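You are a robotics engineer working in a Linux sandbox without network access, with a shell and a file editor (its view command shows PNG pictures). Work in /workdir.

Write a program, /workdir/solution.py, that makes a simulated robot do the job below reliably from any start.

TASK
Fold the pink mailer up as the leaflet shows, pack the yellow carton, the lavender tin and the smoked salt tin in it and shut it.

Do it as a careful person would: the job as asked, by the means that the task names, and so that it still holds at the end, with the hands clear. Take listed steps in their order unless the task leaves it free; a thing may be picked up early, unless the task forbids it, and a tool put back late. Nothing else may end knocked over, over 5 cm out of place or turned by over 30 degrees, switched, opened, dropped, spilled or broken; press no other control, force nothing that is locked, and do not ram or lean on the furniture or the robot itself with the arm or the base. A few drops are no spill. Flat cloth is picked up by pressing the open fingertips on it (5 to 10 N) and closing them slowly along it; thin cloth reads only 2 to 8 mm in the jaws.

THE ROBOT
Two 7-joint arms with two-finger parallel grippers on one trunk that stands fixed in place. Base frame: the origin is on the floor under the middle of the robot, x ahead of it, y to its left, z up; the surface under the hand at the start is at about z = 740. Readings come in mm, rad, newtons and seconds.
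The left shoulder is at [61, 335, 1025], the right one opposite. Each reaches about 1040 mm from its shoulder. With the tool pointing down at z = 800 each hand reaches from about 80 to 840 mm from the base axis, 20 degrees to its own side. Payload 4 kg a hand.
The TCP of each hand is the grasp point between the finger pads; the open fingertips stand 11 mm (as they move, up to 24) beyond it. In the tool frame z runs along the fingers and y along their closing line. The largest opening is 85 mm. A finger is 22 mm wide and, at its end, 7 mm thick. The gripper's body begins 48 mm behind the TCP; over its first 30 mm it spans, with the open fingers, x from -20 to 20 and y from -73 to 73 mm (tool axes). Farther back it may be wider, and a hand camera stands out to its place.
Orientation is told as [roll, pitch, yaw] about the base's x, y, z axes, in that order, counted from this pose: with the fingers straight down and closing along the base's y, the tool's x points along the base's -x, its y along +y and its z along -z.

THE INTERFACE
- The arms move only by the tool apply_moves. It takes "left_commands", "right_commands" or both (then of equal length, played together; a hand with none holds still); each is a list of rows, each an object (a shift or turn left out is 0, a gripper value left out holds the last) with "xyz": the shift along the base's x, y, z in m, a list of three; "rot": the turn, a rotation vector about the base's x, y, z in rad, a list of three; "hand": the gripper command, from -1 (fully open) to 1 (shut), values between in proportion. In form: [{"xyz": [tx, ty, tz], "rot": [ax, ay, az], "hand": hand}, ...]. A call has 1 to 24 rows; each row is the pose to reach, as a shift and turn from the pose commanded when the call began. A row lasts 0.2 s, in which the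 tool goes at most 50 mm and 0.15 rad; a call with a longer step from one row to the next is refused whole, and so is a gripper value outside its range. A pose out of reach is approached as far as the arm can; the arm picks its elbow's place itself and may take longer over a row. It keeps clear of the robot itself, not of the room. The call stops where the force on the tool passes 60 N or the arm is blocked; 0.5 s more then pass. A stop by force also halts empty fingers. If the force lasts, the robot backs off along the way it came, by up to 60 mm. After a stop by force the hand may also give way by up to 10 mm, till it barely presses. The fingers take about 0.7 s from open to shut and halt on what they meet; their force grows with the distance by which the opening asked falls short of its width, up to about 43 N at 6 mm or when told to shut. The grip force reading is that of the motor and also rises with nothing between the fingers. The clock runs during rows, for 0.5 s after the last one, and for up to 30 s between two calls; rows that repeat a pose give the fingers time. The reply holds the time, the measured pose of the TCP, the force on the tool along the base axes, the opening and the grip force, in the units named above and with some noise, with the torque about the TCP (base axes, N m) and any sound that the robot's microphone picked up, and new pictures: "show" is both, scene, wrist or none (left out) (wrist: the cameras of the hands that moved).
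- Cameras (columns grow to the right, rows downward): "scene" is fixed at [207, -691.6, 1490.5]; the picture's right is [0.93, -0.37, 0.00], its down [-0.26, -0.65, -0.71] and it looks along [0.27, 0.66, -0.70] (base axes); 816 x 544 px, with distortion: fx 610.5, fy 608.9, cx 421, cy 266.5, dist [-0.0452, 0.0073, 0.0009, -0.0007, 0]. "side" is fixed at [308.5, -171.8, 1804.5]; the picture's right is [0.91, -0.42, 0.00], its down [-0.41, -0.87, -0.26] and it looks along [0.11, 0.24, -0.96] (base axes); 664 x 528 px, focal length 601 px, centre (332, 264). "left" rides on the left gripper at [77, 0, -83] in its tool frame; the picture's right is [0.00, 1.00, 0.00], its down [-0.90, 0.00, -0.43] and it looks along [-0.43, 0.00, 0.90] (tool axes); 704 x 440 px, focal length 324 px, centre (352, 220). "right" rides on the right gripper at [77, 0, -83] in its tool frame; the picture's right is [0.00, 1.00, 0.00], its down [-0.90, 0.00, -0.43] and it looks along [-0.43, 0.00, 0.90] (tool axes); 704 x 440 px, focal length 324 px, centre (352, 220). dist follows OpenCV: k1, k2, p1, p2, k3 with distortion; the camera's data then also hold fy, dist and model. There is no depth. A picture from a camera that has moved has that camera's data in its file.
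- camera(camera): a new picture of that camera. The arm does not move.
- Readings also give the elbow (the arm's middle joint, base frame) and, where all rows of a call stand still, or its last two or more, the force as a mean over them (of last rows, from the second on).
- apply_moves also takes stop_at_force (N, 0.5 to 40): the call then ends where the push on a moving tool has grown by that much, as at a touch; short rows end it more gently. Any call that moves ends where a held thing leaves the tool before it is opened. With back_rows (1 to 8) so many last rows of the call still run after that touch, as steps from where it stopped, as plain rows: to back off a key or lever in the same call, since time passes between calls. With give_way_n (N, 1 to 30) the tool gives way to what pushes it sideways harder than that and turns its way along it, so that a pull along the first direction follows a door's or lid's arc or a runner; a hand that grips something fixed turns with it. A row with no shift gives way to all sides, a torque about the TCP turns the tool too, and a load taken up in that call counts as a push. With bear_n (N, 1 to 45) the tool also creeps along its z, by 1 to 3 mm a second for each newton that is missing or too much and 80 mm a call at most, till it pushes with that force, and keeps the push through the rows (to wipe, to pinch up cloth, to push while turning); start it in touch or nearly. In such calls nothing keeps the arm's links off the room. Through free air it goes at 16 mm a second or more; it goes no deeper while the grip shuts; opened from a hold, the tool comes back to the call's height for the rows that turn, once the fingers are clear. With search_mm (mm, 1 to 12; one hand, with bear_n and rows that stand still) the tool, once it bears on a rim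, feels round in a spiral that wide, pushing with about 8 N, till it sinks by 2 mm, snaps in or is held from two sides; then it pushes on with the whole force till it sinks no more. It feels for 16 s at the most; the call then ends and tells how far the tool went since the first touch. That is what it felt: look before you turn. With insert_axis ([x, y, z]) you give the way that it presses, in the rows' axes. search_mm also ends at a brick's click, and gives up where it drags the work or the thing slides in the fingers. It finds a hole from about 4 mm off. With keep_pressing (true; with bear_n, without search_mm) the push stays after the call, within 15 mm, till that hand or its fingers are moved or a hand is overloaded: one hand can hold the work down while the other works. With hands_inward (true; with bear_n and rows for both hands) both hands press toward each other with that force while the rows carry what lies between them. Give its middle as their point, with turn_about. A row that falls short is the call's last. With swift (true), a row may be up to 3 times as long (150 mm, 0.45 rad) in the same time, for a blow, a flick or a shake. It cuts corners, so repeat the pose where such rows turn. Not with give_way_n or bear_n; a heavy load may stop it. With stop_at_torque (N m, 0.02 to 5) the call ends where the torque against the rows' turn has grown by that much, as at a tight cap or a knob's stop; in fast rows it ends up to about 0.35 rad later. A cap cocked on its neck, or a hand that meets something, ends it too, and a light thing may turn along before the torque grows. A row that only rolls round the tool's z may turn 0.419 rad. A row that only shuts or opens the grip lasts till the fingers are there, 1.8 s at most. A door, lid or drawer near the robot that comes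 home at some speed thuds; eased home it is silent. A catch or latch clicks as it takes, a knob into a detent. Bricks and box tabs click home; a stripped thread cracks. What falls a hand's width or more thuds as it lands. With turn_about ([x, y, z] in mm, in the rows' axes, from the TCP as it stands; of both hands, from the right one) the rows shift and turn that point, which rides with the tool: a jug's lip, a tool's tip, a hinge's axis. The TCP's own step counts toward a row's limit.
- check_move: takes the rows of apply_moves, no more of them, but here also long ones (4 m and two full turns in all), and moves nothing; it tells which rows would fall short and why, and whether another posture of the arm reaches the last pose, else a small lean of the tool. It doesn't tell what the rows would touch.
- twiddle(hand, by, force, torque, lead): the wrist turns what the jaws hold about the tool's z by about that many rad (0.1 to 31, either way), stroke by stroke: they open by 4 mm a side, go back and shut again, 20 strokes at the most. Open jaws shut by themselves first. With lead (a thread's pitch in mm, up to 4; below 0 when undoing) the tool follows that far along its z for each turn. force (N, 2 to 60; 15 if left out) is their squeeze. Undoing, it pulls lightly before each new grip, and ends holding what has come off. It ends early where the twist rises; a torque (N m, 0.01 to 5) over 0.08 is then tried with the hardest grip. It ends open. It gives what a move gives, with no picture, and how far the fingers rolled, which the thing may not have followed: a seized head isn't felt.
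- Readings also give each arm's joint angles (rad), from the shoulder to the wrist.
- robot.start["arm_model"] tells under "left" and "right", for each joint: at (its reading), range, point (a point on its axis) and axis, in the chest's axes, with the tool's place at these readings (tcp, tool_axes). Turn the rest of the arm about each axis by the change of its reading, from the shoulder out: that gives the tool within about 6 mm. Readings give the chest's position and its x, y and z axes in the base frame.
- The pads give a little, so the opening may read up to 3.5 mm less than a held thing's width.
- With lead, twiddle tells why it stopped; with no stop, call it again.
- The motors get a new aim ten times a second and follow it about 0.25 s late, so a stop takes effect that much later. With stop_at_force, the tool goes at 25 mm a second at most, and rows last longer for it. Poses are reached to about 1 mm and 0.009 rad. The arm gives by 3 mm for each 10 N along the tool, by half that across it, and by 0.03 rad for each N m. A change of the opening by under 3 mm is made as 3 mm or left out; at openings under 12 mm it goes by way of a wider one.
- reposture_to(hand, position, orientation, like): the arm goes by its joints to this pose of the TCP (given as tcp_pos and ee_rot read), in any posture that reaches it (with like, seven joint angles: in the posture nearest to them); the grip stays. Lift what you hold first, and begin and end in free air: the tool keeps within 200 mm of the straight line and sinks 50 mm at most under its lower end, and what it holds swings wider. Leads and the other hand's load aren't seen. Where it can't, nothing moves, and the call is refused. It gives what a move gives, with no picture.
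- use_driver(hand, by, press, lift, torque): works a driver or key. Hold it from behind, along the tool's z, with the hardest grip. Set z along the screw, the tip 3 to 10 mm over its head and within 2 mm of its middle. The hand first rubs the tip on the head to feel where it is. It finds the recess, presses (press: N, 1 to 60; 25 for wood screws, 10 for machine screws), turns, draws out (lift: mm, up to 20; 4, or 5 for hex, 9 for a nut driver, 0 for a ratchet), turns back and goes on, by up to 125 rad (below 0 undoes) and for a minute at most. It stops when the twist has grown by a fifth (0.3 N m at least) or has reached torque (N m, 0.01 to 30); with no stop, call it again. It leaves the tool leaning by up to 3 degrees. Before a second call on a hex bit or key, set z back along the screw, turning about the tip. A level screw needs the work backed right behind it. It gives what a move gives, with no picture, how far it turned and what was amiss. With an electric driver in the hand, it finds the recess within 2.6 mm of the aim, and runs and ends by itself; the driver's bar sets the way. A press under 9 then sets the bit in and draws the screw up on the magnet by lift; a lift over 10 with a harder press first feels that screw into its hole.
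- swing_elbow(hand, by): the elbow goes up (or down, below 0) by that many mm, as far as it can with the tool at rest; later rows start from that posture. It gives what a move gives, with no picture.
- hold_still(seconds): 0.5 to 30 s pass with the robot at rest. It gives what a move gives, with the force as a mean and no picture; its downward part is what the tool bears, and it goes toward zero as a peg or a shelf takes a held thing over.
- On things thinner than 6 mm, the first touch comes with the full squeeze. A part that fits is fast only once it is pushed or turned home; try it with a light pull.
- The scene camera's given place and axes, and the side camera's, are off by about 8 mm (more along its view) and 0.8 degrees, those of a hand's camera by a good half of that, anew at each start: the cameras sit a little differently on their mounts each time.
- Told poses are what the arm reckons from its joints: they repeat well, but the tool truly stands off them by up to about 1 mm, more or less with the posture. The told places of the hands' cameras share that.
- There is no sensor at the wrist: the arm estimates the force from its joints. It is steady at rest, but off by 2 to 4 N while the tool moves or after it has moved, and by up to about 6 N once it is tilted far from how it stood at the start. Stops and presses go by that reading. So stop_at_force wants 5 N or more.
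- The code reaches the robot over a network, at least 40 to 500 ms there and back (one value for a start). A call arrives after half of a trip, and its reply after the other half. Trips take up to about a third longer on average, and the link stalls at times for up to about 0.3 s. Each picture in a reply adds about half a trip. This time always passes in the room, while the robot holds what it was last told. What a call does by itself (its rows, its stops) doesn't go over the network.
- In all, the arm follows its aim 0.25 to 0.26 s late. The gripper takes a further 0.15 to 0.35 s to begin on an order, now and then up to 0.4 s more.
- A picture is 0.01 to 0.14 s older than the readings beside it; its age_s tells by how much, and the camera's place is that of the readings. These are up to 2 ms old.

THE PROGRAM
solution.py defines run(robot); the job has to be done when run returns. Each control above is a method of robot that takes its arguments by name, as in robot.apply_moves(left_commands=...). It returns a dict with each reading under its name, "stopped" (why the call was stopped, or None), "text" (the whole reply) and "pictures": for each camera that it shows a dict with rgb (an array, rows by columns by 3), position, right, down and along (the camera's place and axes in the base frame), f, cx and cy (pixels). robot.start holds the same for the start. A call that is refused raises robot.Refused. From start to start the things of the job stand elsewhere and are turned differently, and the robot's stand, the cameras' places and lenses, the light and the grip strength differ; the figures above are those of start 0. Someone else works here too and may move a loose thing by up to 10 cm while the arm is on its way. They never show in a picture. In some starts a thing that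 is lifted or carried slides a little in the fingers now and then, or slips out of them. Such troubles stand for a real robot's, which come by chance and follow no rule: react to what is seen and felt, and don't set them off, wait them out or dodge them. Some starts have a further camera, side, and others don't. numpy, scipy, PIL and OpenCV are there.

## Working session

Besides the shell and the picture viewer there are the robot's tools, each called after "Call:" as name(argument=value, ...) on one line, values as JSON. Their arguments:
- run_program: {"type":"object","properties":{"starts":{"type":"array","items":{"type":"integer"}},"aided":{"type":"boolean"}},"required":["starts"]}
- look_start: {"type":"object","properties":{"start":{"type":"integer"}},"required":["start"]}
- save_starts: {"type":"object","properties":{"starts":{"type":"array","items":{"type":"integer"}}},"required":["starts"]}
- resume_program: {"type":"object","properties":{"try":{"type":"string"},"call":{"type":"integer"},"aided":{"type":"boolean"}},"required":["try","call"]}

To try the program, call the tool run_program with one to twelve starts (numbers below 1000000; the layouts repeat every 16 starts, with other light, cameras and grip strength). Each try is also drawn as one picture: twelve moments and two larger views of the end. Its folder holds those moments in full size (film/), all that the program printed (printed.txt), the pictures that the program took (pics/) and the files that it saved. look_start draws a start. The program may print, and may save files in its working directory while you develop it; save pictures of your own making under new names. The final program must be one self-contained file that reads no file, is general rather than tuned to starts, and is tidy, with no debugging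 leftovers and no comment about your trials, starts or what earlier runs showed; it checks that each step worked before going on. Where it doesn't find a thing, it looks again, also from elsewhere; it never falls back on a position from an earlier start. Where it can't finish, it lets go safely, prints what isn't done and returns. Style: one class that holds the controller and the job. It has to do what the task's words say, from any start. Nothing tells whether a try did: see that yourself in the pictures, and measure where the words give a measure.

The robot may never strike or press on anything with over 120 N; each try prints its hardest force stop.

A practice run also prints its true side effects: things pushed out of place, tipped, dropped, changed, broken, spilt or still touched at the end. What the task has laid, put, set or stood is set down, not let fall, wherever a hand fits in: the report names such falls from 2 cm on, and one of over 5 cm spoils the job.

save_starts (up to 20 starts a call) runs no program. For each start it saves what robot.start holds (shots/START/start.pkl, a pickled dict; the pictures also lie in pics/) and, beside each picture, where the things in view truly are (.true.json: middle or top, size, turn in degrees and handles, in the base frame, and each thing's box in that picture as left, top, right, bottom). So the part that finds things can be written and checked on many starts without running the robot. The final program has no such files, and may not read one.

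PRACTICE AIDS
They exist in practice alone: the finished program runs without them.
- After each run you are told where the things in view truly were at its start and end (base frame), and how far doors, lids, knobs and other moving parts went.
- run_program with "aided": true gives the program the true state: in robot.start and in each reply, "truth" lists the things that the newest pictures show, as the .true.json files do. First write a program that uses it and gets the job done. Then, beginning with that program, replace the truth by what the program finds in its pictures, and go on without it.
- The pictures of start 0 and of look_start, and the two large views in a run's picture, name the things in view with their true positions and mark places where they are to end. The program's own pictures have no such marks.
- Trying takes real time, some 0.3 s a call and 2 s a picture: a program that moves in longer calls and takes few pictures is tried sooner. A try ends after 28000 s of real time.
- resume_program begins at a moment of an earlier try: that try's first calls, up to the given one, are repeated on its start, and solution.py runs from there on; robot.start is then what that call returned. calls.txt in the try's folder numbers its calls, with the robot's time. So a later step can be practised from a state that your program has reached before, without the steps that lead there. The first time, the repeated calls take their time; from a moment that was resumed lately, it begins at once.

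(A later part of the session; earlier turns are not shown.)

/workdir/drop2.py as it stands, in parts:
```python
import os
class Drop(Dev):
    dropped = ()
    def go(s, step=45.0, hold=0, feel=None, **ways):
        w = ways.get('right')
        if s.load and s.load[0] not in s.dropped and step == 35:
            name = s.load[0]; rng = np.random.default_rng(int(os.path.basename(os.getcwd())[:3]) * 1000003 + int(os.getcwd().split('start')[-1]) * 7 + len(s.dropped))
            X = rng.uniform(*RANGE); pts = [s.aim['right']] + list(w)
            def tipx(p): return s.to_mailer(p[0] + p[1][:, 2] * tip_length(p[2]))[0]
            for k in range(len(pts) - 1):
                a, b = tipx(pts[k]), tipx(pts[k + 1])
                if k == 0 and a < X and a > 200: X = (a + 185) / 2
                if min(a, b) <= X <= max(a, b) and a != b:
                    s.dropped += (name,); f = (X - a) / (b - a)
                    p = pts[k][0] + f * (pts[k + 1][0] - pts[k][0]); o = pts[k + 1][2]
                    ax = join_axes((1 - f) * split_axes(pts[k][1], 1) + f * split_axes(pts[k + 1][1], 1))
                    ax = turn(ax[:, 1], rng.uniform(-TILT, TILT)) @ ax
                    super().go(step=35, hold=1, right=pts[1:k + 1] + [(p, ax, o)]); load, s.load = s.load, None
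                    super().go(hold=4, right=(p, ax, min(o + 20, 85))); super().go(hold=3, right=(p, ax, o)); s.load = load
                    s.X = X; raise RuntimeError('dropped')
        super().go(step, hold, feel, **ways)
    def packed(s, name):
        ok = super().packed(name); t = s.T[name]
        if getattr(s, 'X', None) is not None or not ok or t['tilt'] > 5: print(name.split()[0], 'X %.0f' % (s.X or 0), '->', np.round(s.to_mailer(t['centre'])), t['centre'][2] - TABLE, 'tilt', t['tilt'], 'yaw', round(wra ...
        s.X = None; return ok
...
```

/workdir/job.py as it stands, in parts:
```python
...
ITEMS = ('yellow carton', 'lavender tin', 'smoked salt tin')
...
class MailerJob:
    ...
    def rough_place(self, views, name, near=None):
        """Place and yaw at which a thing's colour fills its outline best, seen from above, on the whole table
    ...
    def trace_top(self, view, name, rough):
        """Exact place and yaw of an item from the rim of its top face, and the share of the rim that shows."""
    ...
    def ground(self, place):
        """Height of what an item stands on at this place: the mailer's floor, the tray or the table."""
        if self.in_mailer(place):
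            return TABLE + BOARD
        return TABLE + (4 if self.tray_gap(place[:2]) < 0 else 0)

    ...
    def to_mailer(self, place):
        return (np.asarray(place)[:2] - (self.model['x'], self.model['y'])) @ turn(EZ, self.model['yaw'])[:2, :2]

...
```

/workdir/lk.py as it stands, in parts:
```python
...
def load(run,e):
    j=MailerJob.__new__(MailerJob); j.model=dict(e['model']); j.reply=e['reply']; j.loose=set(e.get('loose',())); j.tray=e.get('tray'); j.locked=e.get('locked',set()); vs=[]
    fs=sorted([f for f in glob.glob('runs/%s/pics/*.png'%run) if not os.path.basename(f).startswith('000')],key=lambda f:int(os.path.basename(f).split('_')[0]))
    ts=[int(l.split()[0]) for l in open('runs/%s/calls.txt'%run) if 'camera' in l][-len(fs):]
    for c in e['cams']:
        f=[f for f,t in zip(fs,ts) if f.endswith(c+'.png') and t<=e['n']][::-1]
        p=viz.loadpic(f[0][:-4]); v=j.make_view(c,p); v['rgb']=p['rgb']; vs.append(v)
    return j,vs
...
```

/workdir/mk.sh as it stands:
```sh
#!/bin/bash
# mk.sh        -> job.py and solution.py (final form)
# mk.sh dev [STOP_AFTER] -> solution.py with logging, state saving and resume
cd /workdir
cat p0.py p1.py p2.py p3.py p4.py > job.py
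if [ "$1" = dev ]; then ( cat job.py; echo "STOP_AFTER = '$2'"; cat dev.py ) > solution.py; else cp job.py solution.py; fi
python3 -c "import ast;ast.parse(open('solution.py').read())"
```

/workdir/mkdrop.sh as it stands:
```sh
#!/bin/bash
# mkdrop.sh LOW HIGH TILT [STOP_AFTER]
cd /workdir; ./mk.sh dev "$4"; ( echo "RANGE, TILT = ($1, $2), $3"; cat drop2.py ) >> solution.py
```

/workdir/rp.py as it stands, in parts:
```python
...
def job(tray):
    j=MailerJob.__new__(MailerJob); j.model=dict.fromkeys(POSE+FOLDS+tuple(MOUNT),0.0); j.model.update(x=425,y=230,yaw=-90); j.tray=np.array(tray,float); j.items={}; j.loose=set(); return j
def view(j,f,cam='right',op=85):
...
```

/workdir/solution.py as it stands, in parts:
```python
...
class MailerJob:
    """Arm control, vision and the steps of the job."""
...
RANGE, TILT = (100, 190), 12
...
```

Call:
resume_program(try="087_start180", call=183, aided=true)

```text
start 180: the program ran to its end; ended at 642 s after 177 calls; force stops 0; side effects: none; picture: runs/091_start180/film.png
truly, at the start (base frame, mm): pink mailer middle [403.0, 201.0, 741.0], turned -20.0 degrees; yellow carton middle [501.0, -37.0, 755.0], turned -104.0 degrees; pink mailer inside top [404.0, 205.0, 743.0], turned -20.0 degrees; lavender tin middle [657.0, -74.0, 756.0], turned -104.0 degrees; smoked salt tin middle [579.0, -55.0, 756.0], turned -104.0 degrees; orange prep tray middle [577.0, -55.0, 745.0], turned -104.0 degrees; pink mailer right back ear middle [533.0, 242.0, 741.0], turned to 0.0 degrees (shut 90.0, open 0.0); pink mailer back wall middle [432.0, 281.0, 741.0], turned to -0.0 degrees (shut 90.0, open 0.0); pink mailer right outer wall middle [514.0, 160.0, 741.0], turned to -0.0 degrees (shut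 90.0, open 0.0); pink mailer right lid wing middle [554.0, 324.0, 741.0], turned to 0.0 degrees (shut 90.0, open 0.0); pink mailer right wall top middle [546.0, 148.0, 741.0], turned to 0.0 degrees (shut 90.0, open 0.0); pink mailer right front ear middle [476.0, 86.0, 741.0], turned to -0.0 degrees (shut 90.0, open 0.0); pink mailer lid middle [461.0, 359.0, 741.0], turned to -0.0 degrees (shut 90.0, open 0.0); pink mailer right inner wall middle [577.0, 137.0, 741.0], turned to 0.0 degrees (shut 90.0, open 0.0); napkin middle [576.0, -334.0, 757.0], its own corners [[554.0, -335.0, 740.0], [508.0, -407.0, 741.0], [603.0, -336.0, 741.0], [611.0, -210.0, 743.0]], 23% lying open; pink mailer front wall middle [374.0, 123.0, 741.0], turned to 0.0 degrees (shut 90.0, open 0.0)
truly, at the end (base frame, mm): pink mailer middle [425.0, 229.0, 741.0], turned -89.0 degrees; yellow carton middle [402.0, 231.0, 754.0], turned -90.0 degrees; pink mailer inside top [429.0, 229.0, 743.0], turned -89.0 degrees; lavender tin middle [450.0, 278.0, 755.0], turned -100.0 degrees; smoked salt tin middle [449.0, 229.0, 766.0], turned -158.0 degrees; pink mailer left lid wing middle [478.0, 329.0, 855.0], turned to 0.7 degrees (shut 90.0, open 0.0); pink mailer left wall top middle [424.0, 315.0, 802.0], turned to 91.0 degrees (shut 90.0, open 0.0); pink mailer tuck flap middle [478.0, 230.0, 934.0], turned to 0.9 degrees (shut 90.0, open 0.0); pink mailer right lid wing middle [480.0, 130.0, 855.0], turned to 0.2 degrees (shut 90.0, open 0.0); pink mailer left outer wall middle [424.0, 318.0, 772.0], turned to 89.5 degrees (shut 90.0, open 0.0); pink mailer left inner wall middle [424.0, 311.0, 772.0], turned to 88.4 degrees (shut 90.0, open 0.0); pink mailer left back ear middle [454.0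, 315.0, 771.0], turned to 89.5 degrees (shut 90.0, open 0.0); pink mailer lid middle [479.0, 230.0, 855.0], turned to 0.5 degrees (shut 90.0, open 0.0); pink mailer right wall top middle [425.0, 144.0, 802.0], turned to 92.4 degrees (shut 90.0, open 0.0); pink mailer front wall middle [371.0, 229.0, 772.0], turned to 90.0 degrees (shut 90.0, open 0.0); pink mailer back wall middle [479.0, 230.0, 772.0], turned to 89.6 degrees (shut 90.0, open 0.0)
truly, parts that move: pink mailer right back ear turns from 90 (shut) to 0 (open) degrees: 0 at the start, -78.8 to 170.7 on the way, 89.5 at the end; pink mailer back wall turns from 90 (shut) to 0 (open) degrees: -0 at the start, -0.1 to 163.6 on the way, 89.6 at the end; pink mailer right outer wall turns from 90 (shut) to 0 (open) degrees: -0 at the start, -0 to 90.4 on the way, 89.6 at the end; pink mailer right lid wing turns from 90 (shut) to 0 (open) degrees: 0 at the start, 0 to 0.2 on the way, 0.2 at the end; pink mailer right wall top turns from 90 (shut) to 0 (open) degrees: 0 at the start, -0.6 to 98.9 on the way, 92.4 at the end; pink mailer right front ear turns from 90 (shut) to 0 (open) degrees: -0 at the start, -67.5 to 160 on the way, 89.5 at the end; pink mailer lid turns from 90 (shut) to 0 (open) degrees: -0 at the start, -1.1 to 8.5 on the way, 0.5 at the end; pink mailer right inner wall turns from 90 (shut) to 0 (open) degrees: 0 at the start, 0 to 108.3 on the way, 86.9 at the end
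resumed /workdir/runs/087_start180/state_344.6.pkl packing the yellow carton
packing the yellow carton: dropped
yellow X 174 -> [171. -26.] 11.0 tilt 0 yaw 2 packed False [171. -26.]
183-228 418s yellow carton x2 sup 0.93
packing the lavender tin: dropped
lavender X 174 -> [171. -26.] 12.0 tilt 0 yaw -7 packed False [170. -28.]
228-290 523s lavender tin x2 sup 0.93
packing the smoked salt tin: dropped
smoked X 123 -> [134.  27.] 12.0 tilt 0 yaw -6 packed False [132.  27.]
smoked X 0 -> [ 1. 24.] 26.0 tilt 86 yaw -68 packed True [ 5. 22.]
298-360 640s smoked salt tin x2 sup 0.95
stop
```

Call:
resume_program(try="087_start191", call=183, aided=true)

```text
start 191: the program ran to its end; ended at 338 s after 0 calls; force stops 0; side effects: none; picture: runs/092_start191/film.png
truly, at the start (base frame, mm): pink mailer middle [440.0, 183.0, 741.0], turned -78.0 degrees; yellow carton middle [488.0, -304.0, 755.0], turned 7.0 degrees; pink mailer inside top [444.0, 184.0, 743.0], turned -78.0 degrees; lavender tin middle [468.0, -146.0, 756.0], turned 7.0 degrees; smoked salt tin middle [478.0, -225.0, 756.0], turned 7.0 degrees; pink mailer back wall middle [523.0, 201.0, 741.0], turned to -0.0 degrees (shut 90.0, open 0.0); pink mailer left back ear middle [499.0, 307.0, 741.0], turned to 0.0 degrees (shut 90.0, open 0.0); pink mailer left outer wall middle [415.0, 300.0, 741.0], turned to -0.0 degrees (shut 90.0, open 0.0); pink mailer lid middle [604.0, 218.0, 741.0], turned to -0.0 degrees (shut 90.0, open 0.0); pink mailer left lid wing middle [583.0, 315.0, 741.0], turned to 0.0 degrees (shut 90.0, open 0.0); pink mailer left wall top middle [408.0, 333.0, 741.0], turned to 0.0 degrees (shut 90.0, open 0.0); orange prep tray middle [478.0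, -227.0, 745.0], turned 7.0 degrees; pink mailer front wall middle [358.0, 166.0, 741.0], turned to 0.0 degrees (shut 90.0, open 0.0); pink mailer right back ear middle [544.0, 94.0, 741.0], turned to 0.0 degrees (shut 90.0, open 0.0); pink mailer left inner wall middle [401.0, 365.0, 741.0], turned to 0.0 degrees (shut 90.0, open 0.0); pink mailer left front ear middle [336.0, 272.0, 741.0], turned to -0.0 degrees (shut 90.0, open 0.0)
truly, at the end (base frame, mm): pink mailer middle [430.0, 233.0, 741.0], turned -89.0 degrees; yellow carton middle [488.0, -304.0, 755.0], turned 7.0 degrees; pink mailer inside top [434.0, 233.0, 743.0], turned -89.0 degrees; lavender tin middle [468.0, -146.0, 756.0], turned 7.0 degrees; smoked salt tin middle [478.0, -225.0, 756.0], turned 7.0 degrees; pink mailer right lid wing middle [487.0, 135.0, 855.0], turned to 0.2 degrees (shut 90.0, open 0.0); pink mailer left lid wing middle [483.0, 334.0, 855.0], turned to 1.1 degrees (shut 90.0, open 0.0); pink mailer right front ear middle [402.0, 147.0, 770.0], turned to 87.1 degrees (shut 90.0, open 0.0); pink mailer right back ear middle [463.0, 151.0, 771.0], turned to 94.4 degrees (shut 90.0, open 0.0); pink mailer right wall top middle [433.0, 80.0, 742.0], turned to 0.2 degrees (shut 90.0, open 0.0); pink mailer right inner wall middle [434.0, 47.0, 743.0], turned to 0.1 degrees (shut 90.0, open 0.0); pink mailer left inner wall middle [427.0, 419.0, 743.0], turned to 0.5 degrees (shut 90.0, open 0.0); pink mailer right outer wall middle [433.0, 114.0, 742.0], turned to 0.7 degrees (shut 90.0, open 0.0); pink mailer left wall top middle [427.0, 386.0, 742.0], turned to -0.6 degrees (shut 90.0, open 0.0); pink mailer left back ear middle [499.0, 336.0, 770.0], turned to -44.9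 degrees (shut 90.0, open 0.0); pink mailer tuck flap middle [484.0, 234.0, 934.0], turned to 1.0 degrees (shut 90.0, open 0.0)
truly, parts that move: pink mailer back wall turns from 90 (shut) to 0 (open) degrees: -0 at the start, -0.1 to 163.6 on the way, 89.1 at the end; pink mailer left back ear turns from 90 (shut) to 0 (open) degrees: 0 at the start, -78.8 to 0.9 on the way, -44.9 at the end; pink mailer left outer wall turns from 90 (shut) to 0 (open) degrees: -0 at the start, -0.1 to 1.7 on the way, 0.8 at the end; pink mailer lid turns from 90 (shut) to 0 (open) degrees: -0 at the start, -1 to 8.5 on the way, 1.2 at the end; pink mailer left lid wing turns from 90 (shut) to 0 (open) degrees: 0 at the start, 0 to 4.4 on the way, 1.1 at the end; pink mailer left wall top turns from 90 (shut) to 0 (open) degrees: 0 at the start, -0.7 to 0 on the way, -0.6 at the end; pink mailer front wall turns from 90 (shut) to 0 (open) degrees: 0 at the start, 0 to 159.7 on the way, 90.3 at the end; pink mailer right back ear turns from 90 (shut) to 0 (open) degrees: 0 at the start, -78.8 to 169.7 on the way, 94.4 at the end
stop no state
```

```bash
cd /workdir && sed -n '/===== packing the smoked/,$p' runs/091_start180/log.txt | cut -c1-165 | sed 's/L \[[^]]*\] F\[[^]]*\] o[0-9.]* //' | sed -n 12,75p
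```

```text
[309 556s]   go R [122.6  19.2  88.5] F[ 1.5 -0.7 -1.7] o46.7
[310 558s]   go R [122.7  18.1  90.9] F[ 1.5 -0.7 -1.3] o60.0
[311 560s]   go R [122.6  19.5  87.6] F[ 1.5 -0.8 -1.3] o40.0
[312 562s]   go R [122.6  19.5  87.6] F[ 1.5 -0.8 -1.3] o40.0
[313 566s]   go R [123.   -9.1 242.3] F[ 0.7 -0.4 -2.5] o56.0
[314 570s]   go R [149.9 -14.6 250. ] F[-0.9 -0.9 -0.5] o29.3
[315 571s]   go R [150.4 -15.4 149.8] F[-0.1 -0.2 -1.8] o29.3
[317 571s] LOOK lr sup 0.93 cpu 0.0 x=425 y=231 yaw=-89 front=90 back=90 lfe=90 lbe=90 lo=90 lt=90 li=90 rfe=90 rbe=90 ro=90 rt=90 ri=90(87)
[318 571s] SPOT smoked salt tin True [452.9  98.6  19.9] ([453.0, 97.0, 752.0], -95.0, 0)
[319 576s]   go R [150.2 -16.9 150.2] F[ 0.2 -0.4 -1.9] o29.3
[320 578s]   go R [150.1 -17.1 150.1] F[ 0.1 -0.4 -1.9] o29.3
[321 580s]   go R [232.7 -17.9 150.1] F[ 0.1 -0.4 -1.9] o29.3
[322 582s]   go R [314.9  25.3 250.7] F[ 0.6 -1.5 -0.9] o62.3
[328 587s]   go R [214.3  25.7 110.6] F[ 1.  -0.4 -1.8] o62.3
[331 596s]   go R [215.   25.9 110.6] F[-0.1 -0.9 -2.1] o62.3
[334 607s]   go R [214.5  26.  110.7] F[ 0.4  0.1 -0.7] o62.3
[335 607s] SPOT smoked salt tin True [452.7  98.1  20.1] ([453.0, 97.0, 752.0], -95.0, 0)
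[336 609s]   go R [214.8  25.1  41.9] F[ 0.7 -0.9 -0.9] o62.3
[337 609s] SPOT smoked salt tin True [452.7  98.4  20.2] ([453.0, 97.0, 752.0], -95.0, 0)
[338 610s]   go R [214.8  25.5  38. ] F[ 0.8 -1.8  0.6] o62.3
[339 612s]   go R [214.3  26.3  13.3] F[ 0.3 -0.1 -0.1] o62.3
[340 614s]   go R [214.5  25.4  14.6] F[ 0.8 -0.6 -2.6] o46.7
[341 615s]   go R [215.9  25.6  51.8] F[ 0.9 -1.9 -3.1] o46.7
[342 617s]   go R [267.5 -23.9  52.1] F[-1.   0.8 -1.7] o46.7
[343 619s]   go R [184.9 -23.1  52. ] F[-1.   0.8 -1.7] o46.7
[344 621s]   go R [184.8 -23.2  52. ] F[-0.9  0.3 -2.1] o46.7
[345 624s]   go R [184.7 -23.2  52.1] F[-0.4 -0.2 -1.6] o46.7
[346 624s] LOOK l sup 0.93 cpu 0.0 x=424 y=230 yaw=-90 front=90 back=90 lfe=90 lbe=90 lo=90 lt=90 li=90 rfe=90 rbe=90 ro=90 rt=90 ri=90(87)
[347 627s]   go R [-18.7  18.9  88.9] F[ 1.8 -0.8 -0.8] o46.7
[348 628s]   go R [-21.   23.4  42.1] F[ 3.7 -4.5 17.6] o46.7
[349 630s]   go R [-22.9  25.4  39.1] F[ 5.7 -5.1 28.5] o46.7
[350 632s]   go R [-19.   23.6  39.3] F[-0.9 -1.5 -3.5] o52.5
[351 634s]   go R [130.  -40.1 135.1] F[ 0.4 -0.5 -0.7] o29.6
[352 638s]   go R [149.5 -14.6 150.8] F[-0.7 -2.4 -1.9] o29.9
[354 638s] LOOK lr sup 0.95 cpu 0.1 x=425 y=230 yaw=-90 front=90 back=90 lfe=90 lbe=90 lo=90 lt=90 li=90 rfe=90 rbe=90 ro=90 rt=90 ri=90(87)
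[355 638s] SPOT smoked salt tin False [451.2 224.9   0. ] ([449.0, 229.0, 766.0], -158.0, 86)
[356 640s]   go R [105.6  24.9 249.7] F[ 0.2 -2.4 -0.9] o62.3
[360 640s] DONE 298-360 640s smoked salt tin x2 sup 0.95
```

```bash
cd /workdir && cat > sub.py <<'E'
def sub(a,b):
    hits=[f for f in ('p0.py','p1.py','p2.py','p3.py','p4.py') if a in open(f).read()]
    assert len(hits)==1,(hits,a); s=open(hits[0]).read(); assert s.count(a)==1; open(hits[0],'w').write(s.replace(a,b))
E
python3 - <<'E'
from sub import sub
line="        second = name == ITEMS[2] and self.to_mailer(self.items[ITEMS[1]])[0] < 0\n"
sub(line,'')
sub("        home, beside = self.model,",line+"        home, beside = self.model,")
E
./mk.sh; cat > t14.py <<'E'
from rp import *
j=job((389,-144,20)); j.model.update(x=426,y=232,yaw=-90); name='smoked salt tin'
for n in (260,270,273,277,279,281,284,288,290):
    v=view(j,'runs/089_start210/pics/%d_right'%n,op=62)
    r=j.rough_place([v],name,np.array([400,-20.])); t=j.trace_top(v,name,r)
    print(n,v['tcp'].round(),r,t[0],round(t[1],2),j.ground(r))
E
python3 t14.py; sed -n '/def pack(/,/def packed/p' job.py
```

```text
260 [ 397. -131. 1006.] [404. -20.   0.] [402.6 -24.6  20.9] 1.0 744.0
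270 [391. -23. 868.] [404. -20.   0.] [398.7 -19.1  22.9] 0.92 744.0
273 [397. -29. 868.] [392. -16.   0.] [393.3 -23.2  23.5] 0.94 744.0
277 [391. -23. 867.] [404. -20.   0.] [398.6 -18.9  23.1] 0.86 744.0
279 [394. -27. 799.] [408. -20.   0.] [402.4 -25.4  20.2] 0.72 744.0
281 [399. -22. 799.] [408. -20.   0.] [411.3 -18.9  19.9] 0.75 744.0
284 [ 410. -130. 1007.] [404. -20.   0.] [402.6 -24.2  20.9] 1.0 744.0
288 [392. -22. 867.] [404. -20.   0.] [398.4 -19.1  22.9] 0.92 744.0
290 [394. -26. 816.] [408. -20.   0.] [399.8 -24.2  19.1] 0.67 744.0
    def pack(self, name):
        """Sets the carton down along the front wall, or a tin in the free room behind it."""
        carton = 'carton' in name
        second = name == ITEMS[2] and self.to_mailer(self.items[ITEMS[1]])[0] < 0
        home, beside = self.model, self.to_mailer(self.items[name])[0]
        room = 215 - beside if name in self.slipped and 0 < beside < 205 else 0
        if room:
            # The item has fallen too close by for the open fingers; the mailer is drawn away till it is picked up.
            self.grip_side('left', -25)
            self.slide_by_wall({**home, 'y': home['y'] + room})
        if name in self.slipped and not carton:
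            self.lay_flat(name)
        height = self.pick(name)
        x, y, lane, free = (0, -24, -24, 85) if carton else (19 if second else -19, 23, 19, 52)
        axes, grip, gap = lean((0, -1), 0 if carton else 21, (0, -1)), self.aim['right'][2], self.gap('right')

        def spot(x, y, z, opening=grip):
            return self.at((x, y, height + z), axes, opening)

        self.go(right=self.round_lid(spot(185 + room, -24, 38)), step=35)
        if room:
            self.slide_by_wall(home)
            self.load = name, spot(185, -24, 3)
            self.free_side('left', -25)
            self.go(left=self.lookout('left'), hold=1)
        self.confirm('left')
        self.go(right=[spot(135, lane, 75), spot(x, lane, 75)], step=35)
        if self.gap('right') < gap - 3:
            raise RuntimeError('the %s slipped out of the fingers' % name)
        self.go(right=[spot(x, y - 2 + 4 * carton, 38), spot(x, y, 14)], step=20)
        self.go(right=spot(x, y, 2.5), step=6, hold=1)
        self.load, self.items[name] = None, np.array([*spot(x, y, 0)[0][:2], self.model['yaw']])
        self.go(right=[spot(x, y, 2.5, free)] * 3 + [spot(x, y, 26, free)], step=25)
        self.go(right=[spot(x, min(y, 0), 80, free), self.at((130, -40, 135), axes, 30)])

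    def packed(self, name):
```

```bash
cd /workdir && python3 - <<'E'
s=open('drop2.py').read()
s=s.replace("""class Drop(Dev):
    dropped = ()
""","""START = int(os.getcwd().split('start')[-1])
NEAR, OVER, FAR = (97, 150), (-15, 97), (190, 420)
PLAN = [(NEAR, NEAR, NEAR), (FAR, OVER, OVER), (None, NEAR, NEAR), (OVER, FAR, OVER), (NEAR, NEAR, FAR), (None, OVER, (60, 100))][START % 6]
class Drop(Dev):
    dropped = ()
    def roll_flap(s, hand): MailerJob.roll_flap(s, hand)
""")
s=s.replace("if s.load and s.load[0] not in s.dropped and step == 35:","if s.load and s.load[0] not in s.dropped and step == 35 and PLAN[ITEMS.index(s.load[0])]:")
s=s.replace("X = rng.uniform(*RANGE);","X = rng.uniform(*PLAN[ITEMS.index(name)]);")
s=s.replace("s.X = X; raise RuntimeError('dropped')","s.X = X; raise RuntimeError('dr')")
s=s.replace("'X %.0f' % (s.X or 0)","'X %.0f' % (getattr(s, 'X', 0) or 0)")
open('drop2.py','w').write(s)
E
./mkdrop.sh 0 0 12; tail -38 solution.py | head -12
```

```text
        if STOP_AFTER and STOP_AFTER in what: raise Stop()
def run(robot):
    try: Dev(robot).run()
    except Stop as e: print('stop', e)
RANGE, TILT = (0, 0), 12

import os
START = int(os.getcwd().split('start')[-1])
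NEAR, OVER, FAR = (97, 150), (-15, 97), (190, 420)
PLAN = [(NEAR, NEAR, NEAR), (FAR, OVER, OVER), (None, NEAR, NEAR), (OVER, FAR, OVER), (NEAR, NEAR, FAR), (None, OVER, (60, 100))][START % 6]
class Drop(Dev):
    dropped = ()
```

Call:
run_program(starts=[216,217,218,219,220,221,222,223,224,225,226,227], aided=true)

```text
start 216: the program ran to its end; ended at 742 s after 376 calls; force stops 0; side effects: none; picture: runs/093_start216/film.png
truly, at the start (base frame, mm): pink mailer middle [339.0, 149.0, 741.0], turned -75.0 degrees; yellow carton middle [306.0, -183.0, 755.0], turned -163.0 degrees; pink mailer inside top [343.0, 150.0, 743.0], turned -75.0 degrees; lavender tin middle [354.0, -336.0, 756.0], turned -163.0 degrees; smoked salt tin middle [330.0, -260.0, 756.0], turned -163.0 degrees; orange prep tray middle [330.0, -258.0, 745.0], turned -163.0 degrees; pink mailer back wall middle [421.0, 172.0, 741.0], turned to -0.0 degrees (shut 90.0, open 0.0); pink mailer right back ear middle [448.0, 66.0, 741.0], turned to 0.0 degrees (shut 90.0, open 0.0); pink mailer lid middle [500.0, 193.0, 741.0], turned to -0.0 degrees (shut 90.0, open 0.0); pink mailer right lid wing middle [527.0, 97.0, 741.0], turned to 0.0 degrees (shut 90.0, open 0.0); pink mailer right outer wall middle [370.0, 35.0, 741.0], turned to -0.0 degrees (shut 90.0, open 0.0); napkin middle [576.0, -484.0, 757.0], its own corners [[554.0, -485.0, 740.0], [509.0, -557.0, 741.0], [603.0, -486.0, 741.0], [611.0, -360.0, 743.0]], 23% lying open; pink mailer right wall top middle [379.0, 2.0, 741.0], turned to 0.0 degrees (shut 90.0, open 0.0); pink mailer left back ear middle [391.0, 276.0, 741.0], turned to 0.0 degrees (shut 90.0, open 0.0); pink mailer tuck flap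 middle [577.0, 214.0, 741.0], turned to -0.0 degrees (shut 90.0, open 0.0); pink mailer left lid wing middle [475.0, 289.0, 741.0], turned to 0.0 degrees (shut 90.0, open 0.0)
truly, at the end (base frame, mm): pink mailer middle [427.0, 230.0, 741.0], turned -88.0 degrees; yellow carton middle [402.0, 230.0, 754.0], turned -88.0 degrees; lavender tin middle [446.0, 275.0, 755.0], turned -80.0 degrees; smoked salt tin middle [448.0, 210.0, 755.0], turned -91.0 degrees; pink mailer left wall top middle [424.0, 315.0, 803.0], turned to 89.2 degrees (shut 90.0, open 0.0); pink mailer right wall top middle [429.0, 145.0, 803.0], turned to 90.0 degrees (shut 90.0, open 0.0); pink mailer left outer wall middle [424.0, 319.0, 772.0], turned to 89.5 degrees (shut 90.0, open 0.0); pink mailer right outer wall middle [429.0, 142.0, 772.0], turned to 89.5 degrees (shut 90.0, open 0.0); pink mailer left lid wing middle [425.0, 305.0, 778.0], turned to 95.6 degrees (shut 90.0, open 0.0); pink mailer left inner wall middle [424.0, 311.0, 773.0], turned to 90.1 degrees (shut 90.0, open 0.0); pink mailer right lid wing middle [430.0, 155.0, 778.0], turned to 95.2 degrees (shut 90.0, open 0.0); pink mailer lid middle [427.0, 230.0, 800.0], turned to 91.3 degrees (shut 90.0, open 0.0); pink mailer front wall middle [372.0, 228.0, 772.0], turned to 89.2 degrees (shut 90.0, open 0.0); pink mailer tuck flap middle [375.0, 228.0, 771.0], turned to 88.3 degrees (shut 90.0, open 0.0); pink mailer back wall middle [480.0, 232.0, 772.0], turned to 91.2 degrees (shut 90.0, open 0.0); mailer leaflet middle [755.0, 43.0, 873.0], turned -87.0 degrees
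truly, parts that move: pink mailer back wall turns from 90 (shut) to 0 (open) degrees: -0 at the start, -0.1 to 163.7 on the way, 91.2 at the end; pink mailer right back ear turns from 90 (shut) to 0 (open) degrees: 0 at the start, -78.8 to 158.6 on the way, 89.5 at the end; pink mailer lid turns from 90 (shut) to 0 (open) degrees: -0 at the start, -2.3 to 91.3 on the way, 91.3 at the end; pink mailer right lid wing turns from 90 (shut) to 0 (open) degrees: 0 at the start, -0.3 to 163 on the way, 95.2 at the end; pink mailer right outer wall turns from 90 (shut) to 0 (open) degrees: -0 at the start, -0 to 90.5 on the way, 89.5 at the end; pink mailer right wall top turns from 90 (shut) to 0 (open) degrees: 0 at the start, -0.6 to 98.3 on the way, 90 at the end; pink mailer left back ear turns from 90 (shut) to 0 (open) degrees: 0 at the start, -78.8 to 158.9 on the way, 89.5 at the end; pink mailer tuck flap turns from 90 (shut) to 0 (open) degrees: -0 at the start, -0 to 122.5 on the way, 88.3 at the end
packing the yellow carton: dr
yellow X 131 -> [132. -28.] 11.0 tilt 0 yaw 4 packed False [132. -27.]
154-203 409s yellow carton x2 sup 0.95
packing the lavender tin: dr
lavender X 121 -> [132.  39.] 12.0 tilt 0 yaw 10 packed False [132.  40.]
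203-260 509s lavender tin x2 sup 0.94
packing the smoked salt tin: dr
smoked X 150 -> [145.   7.] 12.0 tilt 0 yaw -4 packed False [146.   9.]
268-330 622s smoked salt tin x2 sup 0.95
The mailer is folded, packed and shut.

start 217: the program ran to its end; ended at 534 s after 294 calls; force stops 0; side effects: gift buds was dropped, not set down; lavender tin was let fall 7 cm into its place; picture: runs/093_start217/film.png
truly, at the start (base frame, mm): pink mailer middle [312.0, 215.0, 741.0], turned -99.0 degrees; yellow carton middle [390.0, -310.0, 755.0], turned 2.0 degrees; pink mailer inside top [316.0, 214.0, 743.0], turned -99.0 degrees; lavender tin middle [384.0, -150.0, 756.0], turned 2.0 degrees; smoked salt tin middle [387.0, -230.0, 756.0], turned 2.0 degrees; pink mailer left lid wing middle [493.0, 288.0, 741.0], turned to 0.0 degrees (shut 90.0, open 0.0); pink mailer lid middle [477.0, 190.0, 741.0], turned to -0.0 degrees (shut 90.0, open 0.0); pink mailer tuck flap middle [556.0, 178.0, 741.0], turned to -0.0 degrees (shut 90.0, open 0.0); pink mailer back wall middle [396.0, 202.0, 741.0], turned to -0.0 degrees (shut 90.0, open 0.0); pink mailer left back ear middle [410.0, 310.0, 741.0], turned to 0.0 degrees (shut 90.0, open 0.0); orange prep tray middle [387.0, -232.0, 745.0], turned 2.0 degrees; pink mailer right lid wing middle [463.0, 91.0, 741.0], turned to 0.0 degrees (shut 90.0, open 0.0); pink mailer left outer wall middle [330.0, 333.0, 741.0], turned to -0.0 degrees (shut 90.0, open 0.0); pink mailer right back ear middle [377.0, 95.0, 741.0], turned to 0.0 degrees (shut 90.0, open 0.0); mailer leaflet middle [749.0, 141.0, 873.0], turned -94.0 degrees; pink mailer left wall top middle [335.0, 366.0, 741.0], turned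 to 0.0 degrees (shut 90.0, open 0.0)
truly, at the end (base frame, mm): pink mailer middle [424.0, 228.0, 741.0], turned -90.0 degrees; yellow carton middle [396.0, 228.0, 754.0], turned 89.0 degrees; pink mailer inside top [428.0, 228.0, 743.0], turned -90.0 degrees; lavender tin middle [439.0, 272.0, 755.0], turned 3.0 degrees; smoked salt tin middle [444.0, 208.0, 755.0], turned 31.0 degrees; pink mailer right wall top middle [423.0, 143.0, 803.0], turned to 90.1 degrees (shut 90.0, open 0.0); pink mailer left wall top middle [424.0, 313.0, 802.0], turned to 92.8 degrees (shut 90.0, open 0.0); pink mailer right outer wall middle [423.0, 140.0, 772.0], turned to 89.5 degrees (shut 90.0, open 0.0); pink mailer right lid wing middle [424.0, 151.0, 778.0], turned to 89.0 degrees (shut 90.0, open 0.0); pink mailer left outer wall middle [424.0, 317.0, 772.0], turned to 89.6 degrees (shut 90.0, open 0.0); pink mailer left lid wing middle [425.0, 305.0, 778.0], turned to 89.0 degrees (shut 90.0, open 0.0); pink mailer left inner wall middle [424.0, 309.0, 772.0], turned to 86.5 degrees (shut 90.0, open 0.0); pink mailer lid middle [424.0, 228.0, 800.0], turned to 91.3 degrees (shut 90.0, open 0.0); pink mailer front wall middle [369.0, 228.0, 772.0], turned to 89.2 degrees (shut 90.0, open 0.0); pink mailer tuck flap middle [372.0, 228.0, 771.0], turned to 88.3 degrees (shut 90.0, open 0.0); pink mailer back wall middle [477.0, 228.0, 772.0], turned to 91.2 degrees (shut 90.0, open 0.0)
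truly, parts that move: pink mailer left lid wing turns from 90 (shut) to 0 (open) degrees: 0 at the start, 0 to 163.4 on the way, 89 at the end; pink mailer lid turns from 90 (shut) to 0 (open) degrees: -0 at the start, -1.8 to 91.3 on the way, 91.3 at the end; pink mailer tuck flap turns from 90 (shut) to 0 (open) degrees: -0 at the start, -0 to 125.3 on the way, 88.3 at the end; pink mailer back wall turns from 90 (shut) to 0 (open) degrees: -0 at the start, -0.1 to 164 on the way, 91.2 at the end; pink mailer left back ear turns from 90 (shut) to 0 (open) degrees: 0 at the start, -78.8 to 158 on the way, 89.5 at the end; pink mailer right lid wing turns from 90 (shut) to 0 (open) degrees: 0 at the start, -0.1 to 166.8 on the way, 89 at the end; pink mailer left outer wall turns from 90 (shut) to 0 (open) degrees: -0 at the start, -0 to 90.4 on the way, 89.6 at the end; pink mailer right back ear turns from 90 (shut) to 0 (open) degrees: 0 at the start, -78.8 to 162.4 on the way, 89.5 at the end
packing the yellow carton: dr
yellow X 375 -> [541. -34.] 15.0 tilt 0 yaw -88 packed False [540. -34.]
155-201 367s yellow carton x2 sup 0.89
packing the lavender tin: dr
lavender X -13 -> [-11.  14.] 15.0 tilt 0 yaw -85 packed True [-11.  14.]
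The mailer is folded, packed and shut.

start 218: the program ran to its end; ended at 746 s after 351 calls; force stops 0; side effects: none; picture: runs/093_start218/film.png
truly, at the start (base frame, mm): pink mailer middle [455.0, 150.0, 741.0], turned -110.0 degrees; yellow carton middle [416.0, -212.0, 755.0], turned -107.0 degrees; pink mailer inside top [459.0, 149.0, 743.0], turned -110.0 degrees; lavender tin middle [569.0, -259.0, 756.0], turned -107.0 degrees; smoked salt tin middle [493.0, -235.0, 756.0], turned -107.0 degrees; pink mailer back wall middle [534.0, 121.0, 741.0], turned to -0.0 degrees (shut 90.0, open 0.0); pink mailer left back ear middle [570.0, 223.0, 741.0], turned to 0.0 degrees (shut 90.0, open 0.0); pink mailer left outer wall middle [496.0, 262.0, 741.0], turned to -0.0 degrees (shut 90.0, open 0.0); pink mailer left wall top middle [508.0, 294.0, 741.0], turned to 0.0 degrees (shut 90.0, open 0.0); pink mailer lid middle [612.0, 92.0, 741.0], turned to -0.0 degrees (shut 90.0, open 0.0); pink mailer left lid wing middle [647.0, 185.0, 741.0], turned to 0.0 degrees (shut 90.0, open 0.0); pink mailer front wall middle [376.0, 179.0, 741.0], turned to 0.0 degrees (shut 90.0, open 0.0); pink mailer left front ear middle [415.0, 281.0, 741.0], turned to -0.0 degrees (shut 90.0, open 0.0); pink mailer left inner wall middle [519.0, 325.0, 741.0], turned to 0.0 degrees (shut 90.0, open 0.0); pink mailer right back ear middle [495.0, 19.0, 741.0], turned to 0.0 degrees (shut 90.0, open 0.0); pink mailer right outer wall middle [413.0, 39.0, 741.0], turned to -0.0 degrees (shut 90.0, open 0.0)
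truly, at the end (base frame, mm): pink mailer middle [425.0, 228.0, 741.0], turned -89.0 degrees; yellow carton middle [400.0, 226.0, 754.0], turned -89.0 degrees; pink mailer inside top [429.0, 228.0, 743.0], turned -89.0 degrees; lavender tin middle [445.0, 274.0, 755.0], turned -102.0 degrees; smoked salt tin middle [449.0, 209.0, 755.0], turned 119.0 degrees; pink mailer left wall top middle [423.0, 313.0, 802.0], turned to 91.7 degrees (shut 90.0, open 0.0); pink mailer right wall top middle [427.0, 143.0, 803.0], turned to 89.7 degrees (shut 90.0, open 0.0); pink mailer left outer wall middle [423.0, 317.0, 772.0], turned to 89.6 degrees (shut 90.0, open 0.0); pink mailer right outer wall middle [427.0, 140.0, 772.0], turned to 89.5 degrees (shut 90.0, open 0.0); pink mailer left lid wing middle [424.0, 306.0, 778.0], turned to 89.0 degrees (shut 90.0, open 0.0); pink mailer right lid wing middle [428.0, 151.0, 778.0], turned to 89.0 degrees (shut 90.0, open 0.0); pink mailer left inner wall middle [423.0, 310.0, 772.0], turned to 87.6 degrees (shut 90.0, open 0.0); pink mailer lid middle [425.0, 228.0, 800.0], turned to 91.3 degrees (shut 90.0, open 0.0); pink mailer front wall middle [371.0, 227.0, 772.0], turned to 89.2 degrees (shut 90.0, open 0.0); pink mailer tuck flap middle [374.0, 227.0, 771.0], turned to 88.3 degrees (shut 90.0, open 0.0); pink mailer back wall middle [478.0, 229.0, 772.0], turned to 91.2 degrees (shut 90.0, open 0.0)
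truly, parts that move: pink mailer back wall turns from 90 (shut) to 0 (open) degrees: -0 at the start, -0.1 to 163.6 on the way, 91.2 at the end; pink mailer left back ear turns from 90 (shut) to 0 (open) degrees: 0 at the start, -78.8 to 157.7 on the way, 89.5 at the end; pink mailer left outer wall turns from 90 (shut) to 0 (open) degrees: -0 at the start, -0.1 to 90.4 on the way, 89.6 at the end; pink mailer left wall top turns from 90 (shut) to 0 (open) degrees: 0 at the start, -0.6 to 98.9 on the way, 91.7 at the end; pink mailer lid turns from 90 (shut) to 0 (open) degrees: -0 at the start, -2 to 91.3 on the way, 91.3 at the end; pink mailer left lid wing turns from 90 (shut) to 0 (open) degrees: 0 at the start, 0 to 166.7 on the way, 89 at the end; pink mailer front wall turns from 90 (shut) to 0 (open) degrees: 0 at the start, 0 to 158.5 on the way, 89.2 at the end; pink mailer left front ear turns from 90 (shut) to 0 (open) degrees: -0 at the start, -64.1 to 157.9 on the way, 89.5 at the end
packing the lavender tin: dr
lavender X 146 -> [145.  19.] 12.0 tilt 0 yaw -14 packed False [145.  15.]
175-237 507s lavender tin x2 sup 0.94
packing the smoked salt tin: dr
smoked X 109 -> [254.  50.] 12.0 tilt 180 yaw 27 packed False [255.  48.]
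smoked X 0 -> [20. 23.] 15.0 tilt 180 yaw 28 packed True [20. 23.]
245-305 625s smoked salt tin x2 sup 0.94
The mailer is folded, packed and shut.

start 219: the program ran to its end; ended at 584 s after 306 calls; force stops 0; side effects: gift salt was dropped, not set down; smoked salt tin was let fall 6 cm into its place; picture: runs/093_start219/film.png
truly, at the start (base frame, mm): pink mailer middle [399.0, 276.0, 741.0], turned -90.0 degrees; yellow carton middle [667.0, -112.0, 755.0], turned 92.0 degrees; pink mailer inside top [403.0, 276.0, 743.0], turned -90.0 degrees; lavender tin middle [507.0, -118.0, 756.0], turned 92.0 degrees; smoked salt tin middle [587.0, -115.0, 756.0], turned 92.0 degrees; pink mailer left lid wing middle [566.0, 377.0, 741.0], turned to 0.0 degrees (shut 90.0, open 0.0); pink mailer lid middle [567.0, 278.0, 741.0], turned to -0.0 degrees (shut 90.0, open 0.0); pink mailer back wall middle [484.0, 277.0, 741.0], turned to -0.0 degrees (shut 90.0, open 0.0); pink mailer left back ear middle [481.0, 386.0, 741.0], turned to 0.0 degrees (shut 90.0, open 0.0); pink mailer tuck flap middle [646.0, 278.0, 741.0], turned to -0.0 degrees (shut 90.0, open 0.0); pink mailer left outer wall middle [398.0, 395.0, 741.0], turned to -0.0 degrees (shut 90.0, open 0.0); pink mailer right lid wing middle [568.0, 178.0, 741.0], turned to 0.0 degrees (shut 90.0, open 0.0); orange prep tray middle [589.0, -115.0, 745.0], turned 92.0 degrees; mailer leaflet middle [785.0, 327.0, 873.0], turned -78.0 degrees; pink mailer left wall top middle [398.0, 429.0, 741.0], turned to 0.0 degrees (shut 90.0, open 0.0); pink mailer right back ear middle [483.0, 168.0, 741.0], turned to 0.0 degrees (shut 90.0, open 0.0)
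truly, at the end (base frame, mm): smoked salt tin middle [445.0, 214.0, 755.0], turned 98.0 degrees; pink mailer right wall top middle [425.0, 147.0, 802.0], turned to 90.6 degrees (shut 90.0, open 0.0); pink mailer left wall top middle [425.0, 317.0, 802.0], turned to 92.8 degrees (shut 90.0, open 0.0); pink mailer right outer wall middle [425.0, 143.0, 772.0], turned to 89.5 degrees (shut 90.0, open 0.0); pink mailer right lid wing middle [426.0, 154.0, 778.0], turned to 89.0 degrees (shut 90.0, open 0.0); pink mailer left outer wall middle [425.0, 320.0, 772.0], turned to 89.6 degrees (shut 90.0, open 0.0); pink mailer right inner wall middle [425.0, 150.0, 772.0], turned to 88.8 degrees (shut 90.0, open 0.0); pink mailer left lid wing middle [426.0, 307.0, 778.0], turned to 95.6 degrees (shut 90.0, open 0.0); pink mailer left inner wall middle [425.0, 313.0, 772.0], turned to 86.5 degrees (shut 90.0, open 0.0); pink mailer lid middle [426.0, 232.0, 800.0], turned to 91.3 degrees (shut 90.0, open 0.0); pink mailer tuck flap middle [374.0, 232.0, 771.0], turned to 88.3 degrees (shut 90.0, open 0.0); pink mailer front wall middle [371.0, 232.0, 772.0], turned to 89.2 degrees (shut 90.0, open 0.0); pink mailer back wall middle [479.0, 232.0, 772.0], turned to 91.2 degrees (shut 90.0, open 0.0); orange prep tray middle [589.0, -115.0, 745.0], turned 92.0 degrees; mailer leaflet middle [785.0, 327.0, 873.0], turned -78.0 degrees
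truly, parts that move: pink mailer left lid wing turns from 90 (shut) to 0 (open) degrees: 0 at the start, 0 to 164.1 on the way, 95.6 at the end; pink mailer lid turns from 90 (shut) to 0 (open) degrees: -0 at the start, -2.1 to 91.3 on the way, 91.3 at the end; pink mailer back wall turns from 90 (shut) to 0 (open) degrees: -0 at the start, -0.1 to 163.8 on the way, 91.2 at the end; pink mailer left back ear turns from 90 (shut) to 0 (open) degrees: 0 at the start, -78.8 to 158.8 on the way, 89.5 at the end; pink mailer tuck flap turns from 90 (shut) to 0 (open) degrees: -0 at the start, -0 to 122.6 on the way, 88.3 at the end; pink mailer left outer wall turns from 90 (shut) to 0 (open) degrees: -0 at the start, -0 to 90.4 on the way, 89.6 at the end; pink mailer right lid wing turns from 90 (shut) to 0 (open) degrees: 0 at the start, 0 to 164.7 on the way, 89 at the end; pink mailer left wall top turns from 90 (shut) to 0 (open) degrees: 0 at the start, -0.6 to 99.2 on the way, 92.8 at the end
packing the yellow carton: dr
yellow X 50 -> [ 45. -25.] 39.0 tilt 46 yaw 0 packed True [ 50. -23.]
packing the lavender tin: dr
lavender X 251 -> [261.  -8.] 12.0 tilt 0 yaw 12 packed False [260.  -7.]
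183-232 436s lavender tin x2 sup 0.91
packing the smoked salt tin: dr
smoked X 19 -> [17. 18.] 15.0 tilt 0 yaw 8 packed True [17. 19.]
The mailer is folded, packed and shut.

start 220: the program ran to its end; ended at 710 s after 370 calls; force stops 0; side effects: none; picture: runs/093_start220/film.png
truly, at the start (base frame, mm): pink mailer middle [383.0, 133.0, 741.0], turned -62.0 degrees; yellow carton middle [497.0, -393.0, 755.0], turned 28.0 degrees; pink mailer inside top [386.0, 135.0, 743.0], turned -62.0 degrees; lavender tin middle [421.0, -253.0, 756.0], turned 28.0 degrees; smoked salt tin middle [459.0, -323.0, 756.0], turned 28.0 degrees; pink mailer right lid wing middle [578.0, 125.0, 741.0], turned to 0.0 degrees (shut 90.0, open 0.0); pink mailer right back ear middle [508.0, 77.0, 741.0], turned to 0.0 degrees (shut 90.0, open 0.0); pink mailer back wall middle [457.0, 173.0, 741.0], turned to -0.0 degrees (shut 90.0, open 0.0); pink mailer lid middle [530.0, 212.0, 741.0], turned to -0.0 degrees (shut 90.0, open 0.0); pink mailer right outer wall middle [439.0, 28.0, 741.0], turned to -0.0 degrees (shut 90.0, open 0.0); pink mailer tuck flap middle [600.0, 250.0, 741.0], turned to -0.0 degrees (shut 90.0, open 0.0); pink mailer right wall top middle [455.0, -2.0, 741.0], turned to 0.0 degrees (shut 90.0, open 0.0); orange prep tray middle [460.0, -325.0, 745.0], turned 28.0 degrees; pink mailer right inner wall middle [471.0, -31.0, 741.0], turned to 0.0 degrees (shut 90.0, open 0.0); pink mailer left lid wing middle [483.0, 300.0, 741.0], turned to 0.0 degrees (shut 90.0, open 0.0); pink mailer left back ear middle [404.0, 268.0, 741.0], turned to 0.0 degrees (shut 90.0, open 0.0)
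truly, at the end (base frame, mm): pink mailer middle [424.0, 237.0, 741.0], turned -91.0 degrees; yellow carton middle [401.0, 239.0, 754.0], turned 88.0 degrees; pink mailer inside top [428.0, 236.0, 743.0], turned -91.0 degrees; lavender tin middle [449.0, 283.0, 755.0], turned 79.0 degrees; smoked salt tin middle [446.0, 219.0, 755.0], turned 12.0 degrees; pink mailer right wall top middle [422.0, 151.0, 803.0], turned to 90.0 degrees (shut 90.0, open 0.0); pink mailer left wall top middle [426.0, 322.0, 802.0], turned to 90.8 degrees (shut 90.0, open 0.0); pink mailer right outer wall middle [422.0, 148.0, 772.0], turned to 89.5 degrees (shut 90.0, open 0.0); pink mailer right lid wing middle [423.0, 159.0, 778.0], turned to 89.0 degrees (shut 90.0, open 0.0); pink mailer left outer wall middle [426.0, 325.0, 772.0], turned to 89.5 degrees (shut 90.0, open 0.0); pink mailer left lid wing middle [427.0, 314.0, 778.0], turned to 89.0 degrees (shut 90.0, open 0.0); pink mailer left inner wall middle [426.0, 318.0, 772.0], turned to 88.6 degrees (shut 90.0, open 0.0); pink mailer lid middle [424.0, 237.0, 800.0], turned to 91.3 degrees (shut 90.0, open 0.0); pink mailer front wall middle [370.0, 238.0, 772.0], turned to 89.2 degrees (shut 90.0, open 0.0); pink mailer tuck flap middle [373.0, 238.0, 771.0], turned to 88.3 degrees (shut 90.0, open 0.0); pink mailer back wall middle [477.0, 235.0, 772.0], turned to 91.2 degrees (shut 90.0, open 0.0)
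truly, parts that move: pink mailer right lid wing turns from 90 (shut) to 0 (open) degrees: 0 at the start, 0 to 164.8 on the way, 89 at the end; pink mailer right back ear turns from 90 (shut) to 0 (open) degrees: 0 at the start, -78.8 to 172 on the way, 89.5 at the end; pink mailer back wall turns from 90 (shut) to 0 (open) degrees: -0 at the start, -0.1 to 163.7 on the way, 91.2 at the end; pink mailer lid turns from 90 (shut) to 0 (open) degrees: -0 at the start, -2.1 to 91.3 on the way, 91.3 at the end; pink mailer right outer wall turns from 90 (shut) to 0 (open) degrees: -0 at the start, -0 to 90.5 on the way, 89.5 at the end; pink mailer tuck flap turns from 90 (shut) to 0 (open) degrees: -0 at the start, -0 to 126.5 on the way, 88.3 at the end; pink mailer right wall top turns from 90 (shut) to 0 (open) degrees: 0 at the start, -0.6 to 98.5 on the way, 90 at the end; pink mailer right inner wall turns from 90 (shut) to 0 (open) degrees: 0 at the start, 0 to 109 on the way, 88.9 at the end
packing the yellow carton: dr
yellow X 132 -> [135. -34.] 11.0 tilt 0 yaw -12 packed False [134. -35.]
155-200 403s yellow carton x2 sup 0.93
packing the lavender tin: dr
lavender X 149 -> [186.  -7.] 12.0 tilt 0 yaw -6 packed False [185.  -8.]
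200-262 499s lavender tin x2 sup 0.94
packing the smoked salt tin: dr
smoked X 289 -> [285.   7.] 12.0 tilt 0 yaw -76 packed False [285.   5.]
270-324 597s smoked salt tin x2 sup 0.94
The mailer is folded, packed and shut.

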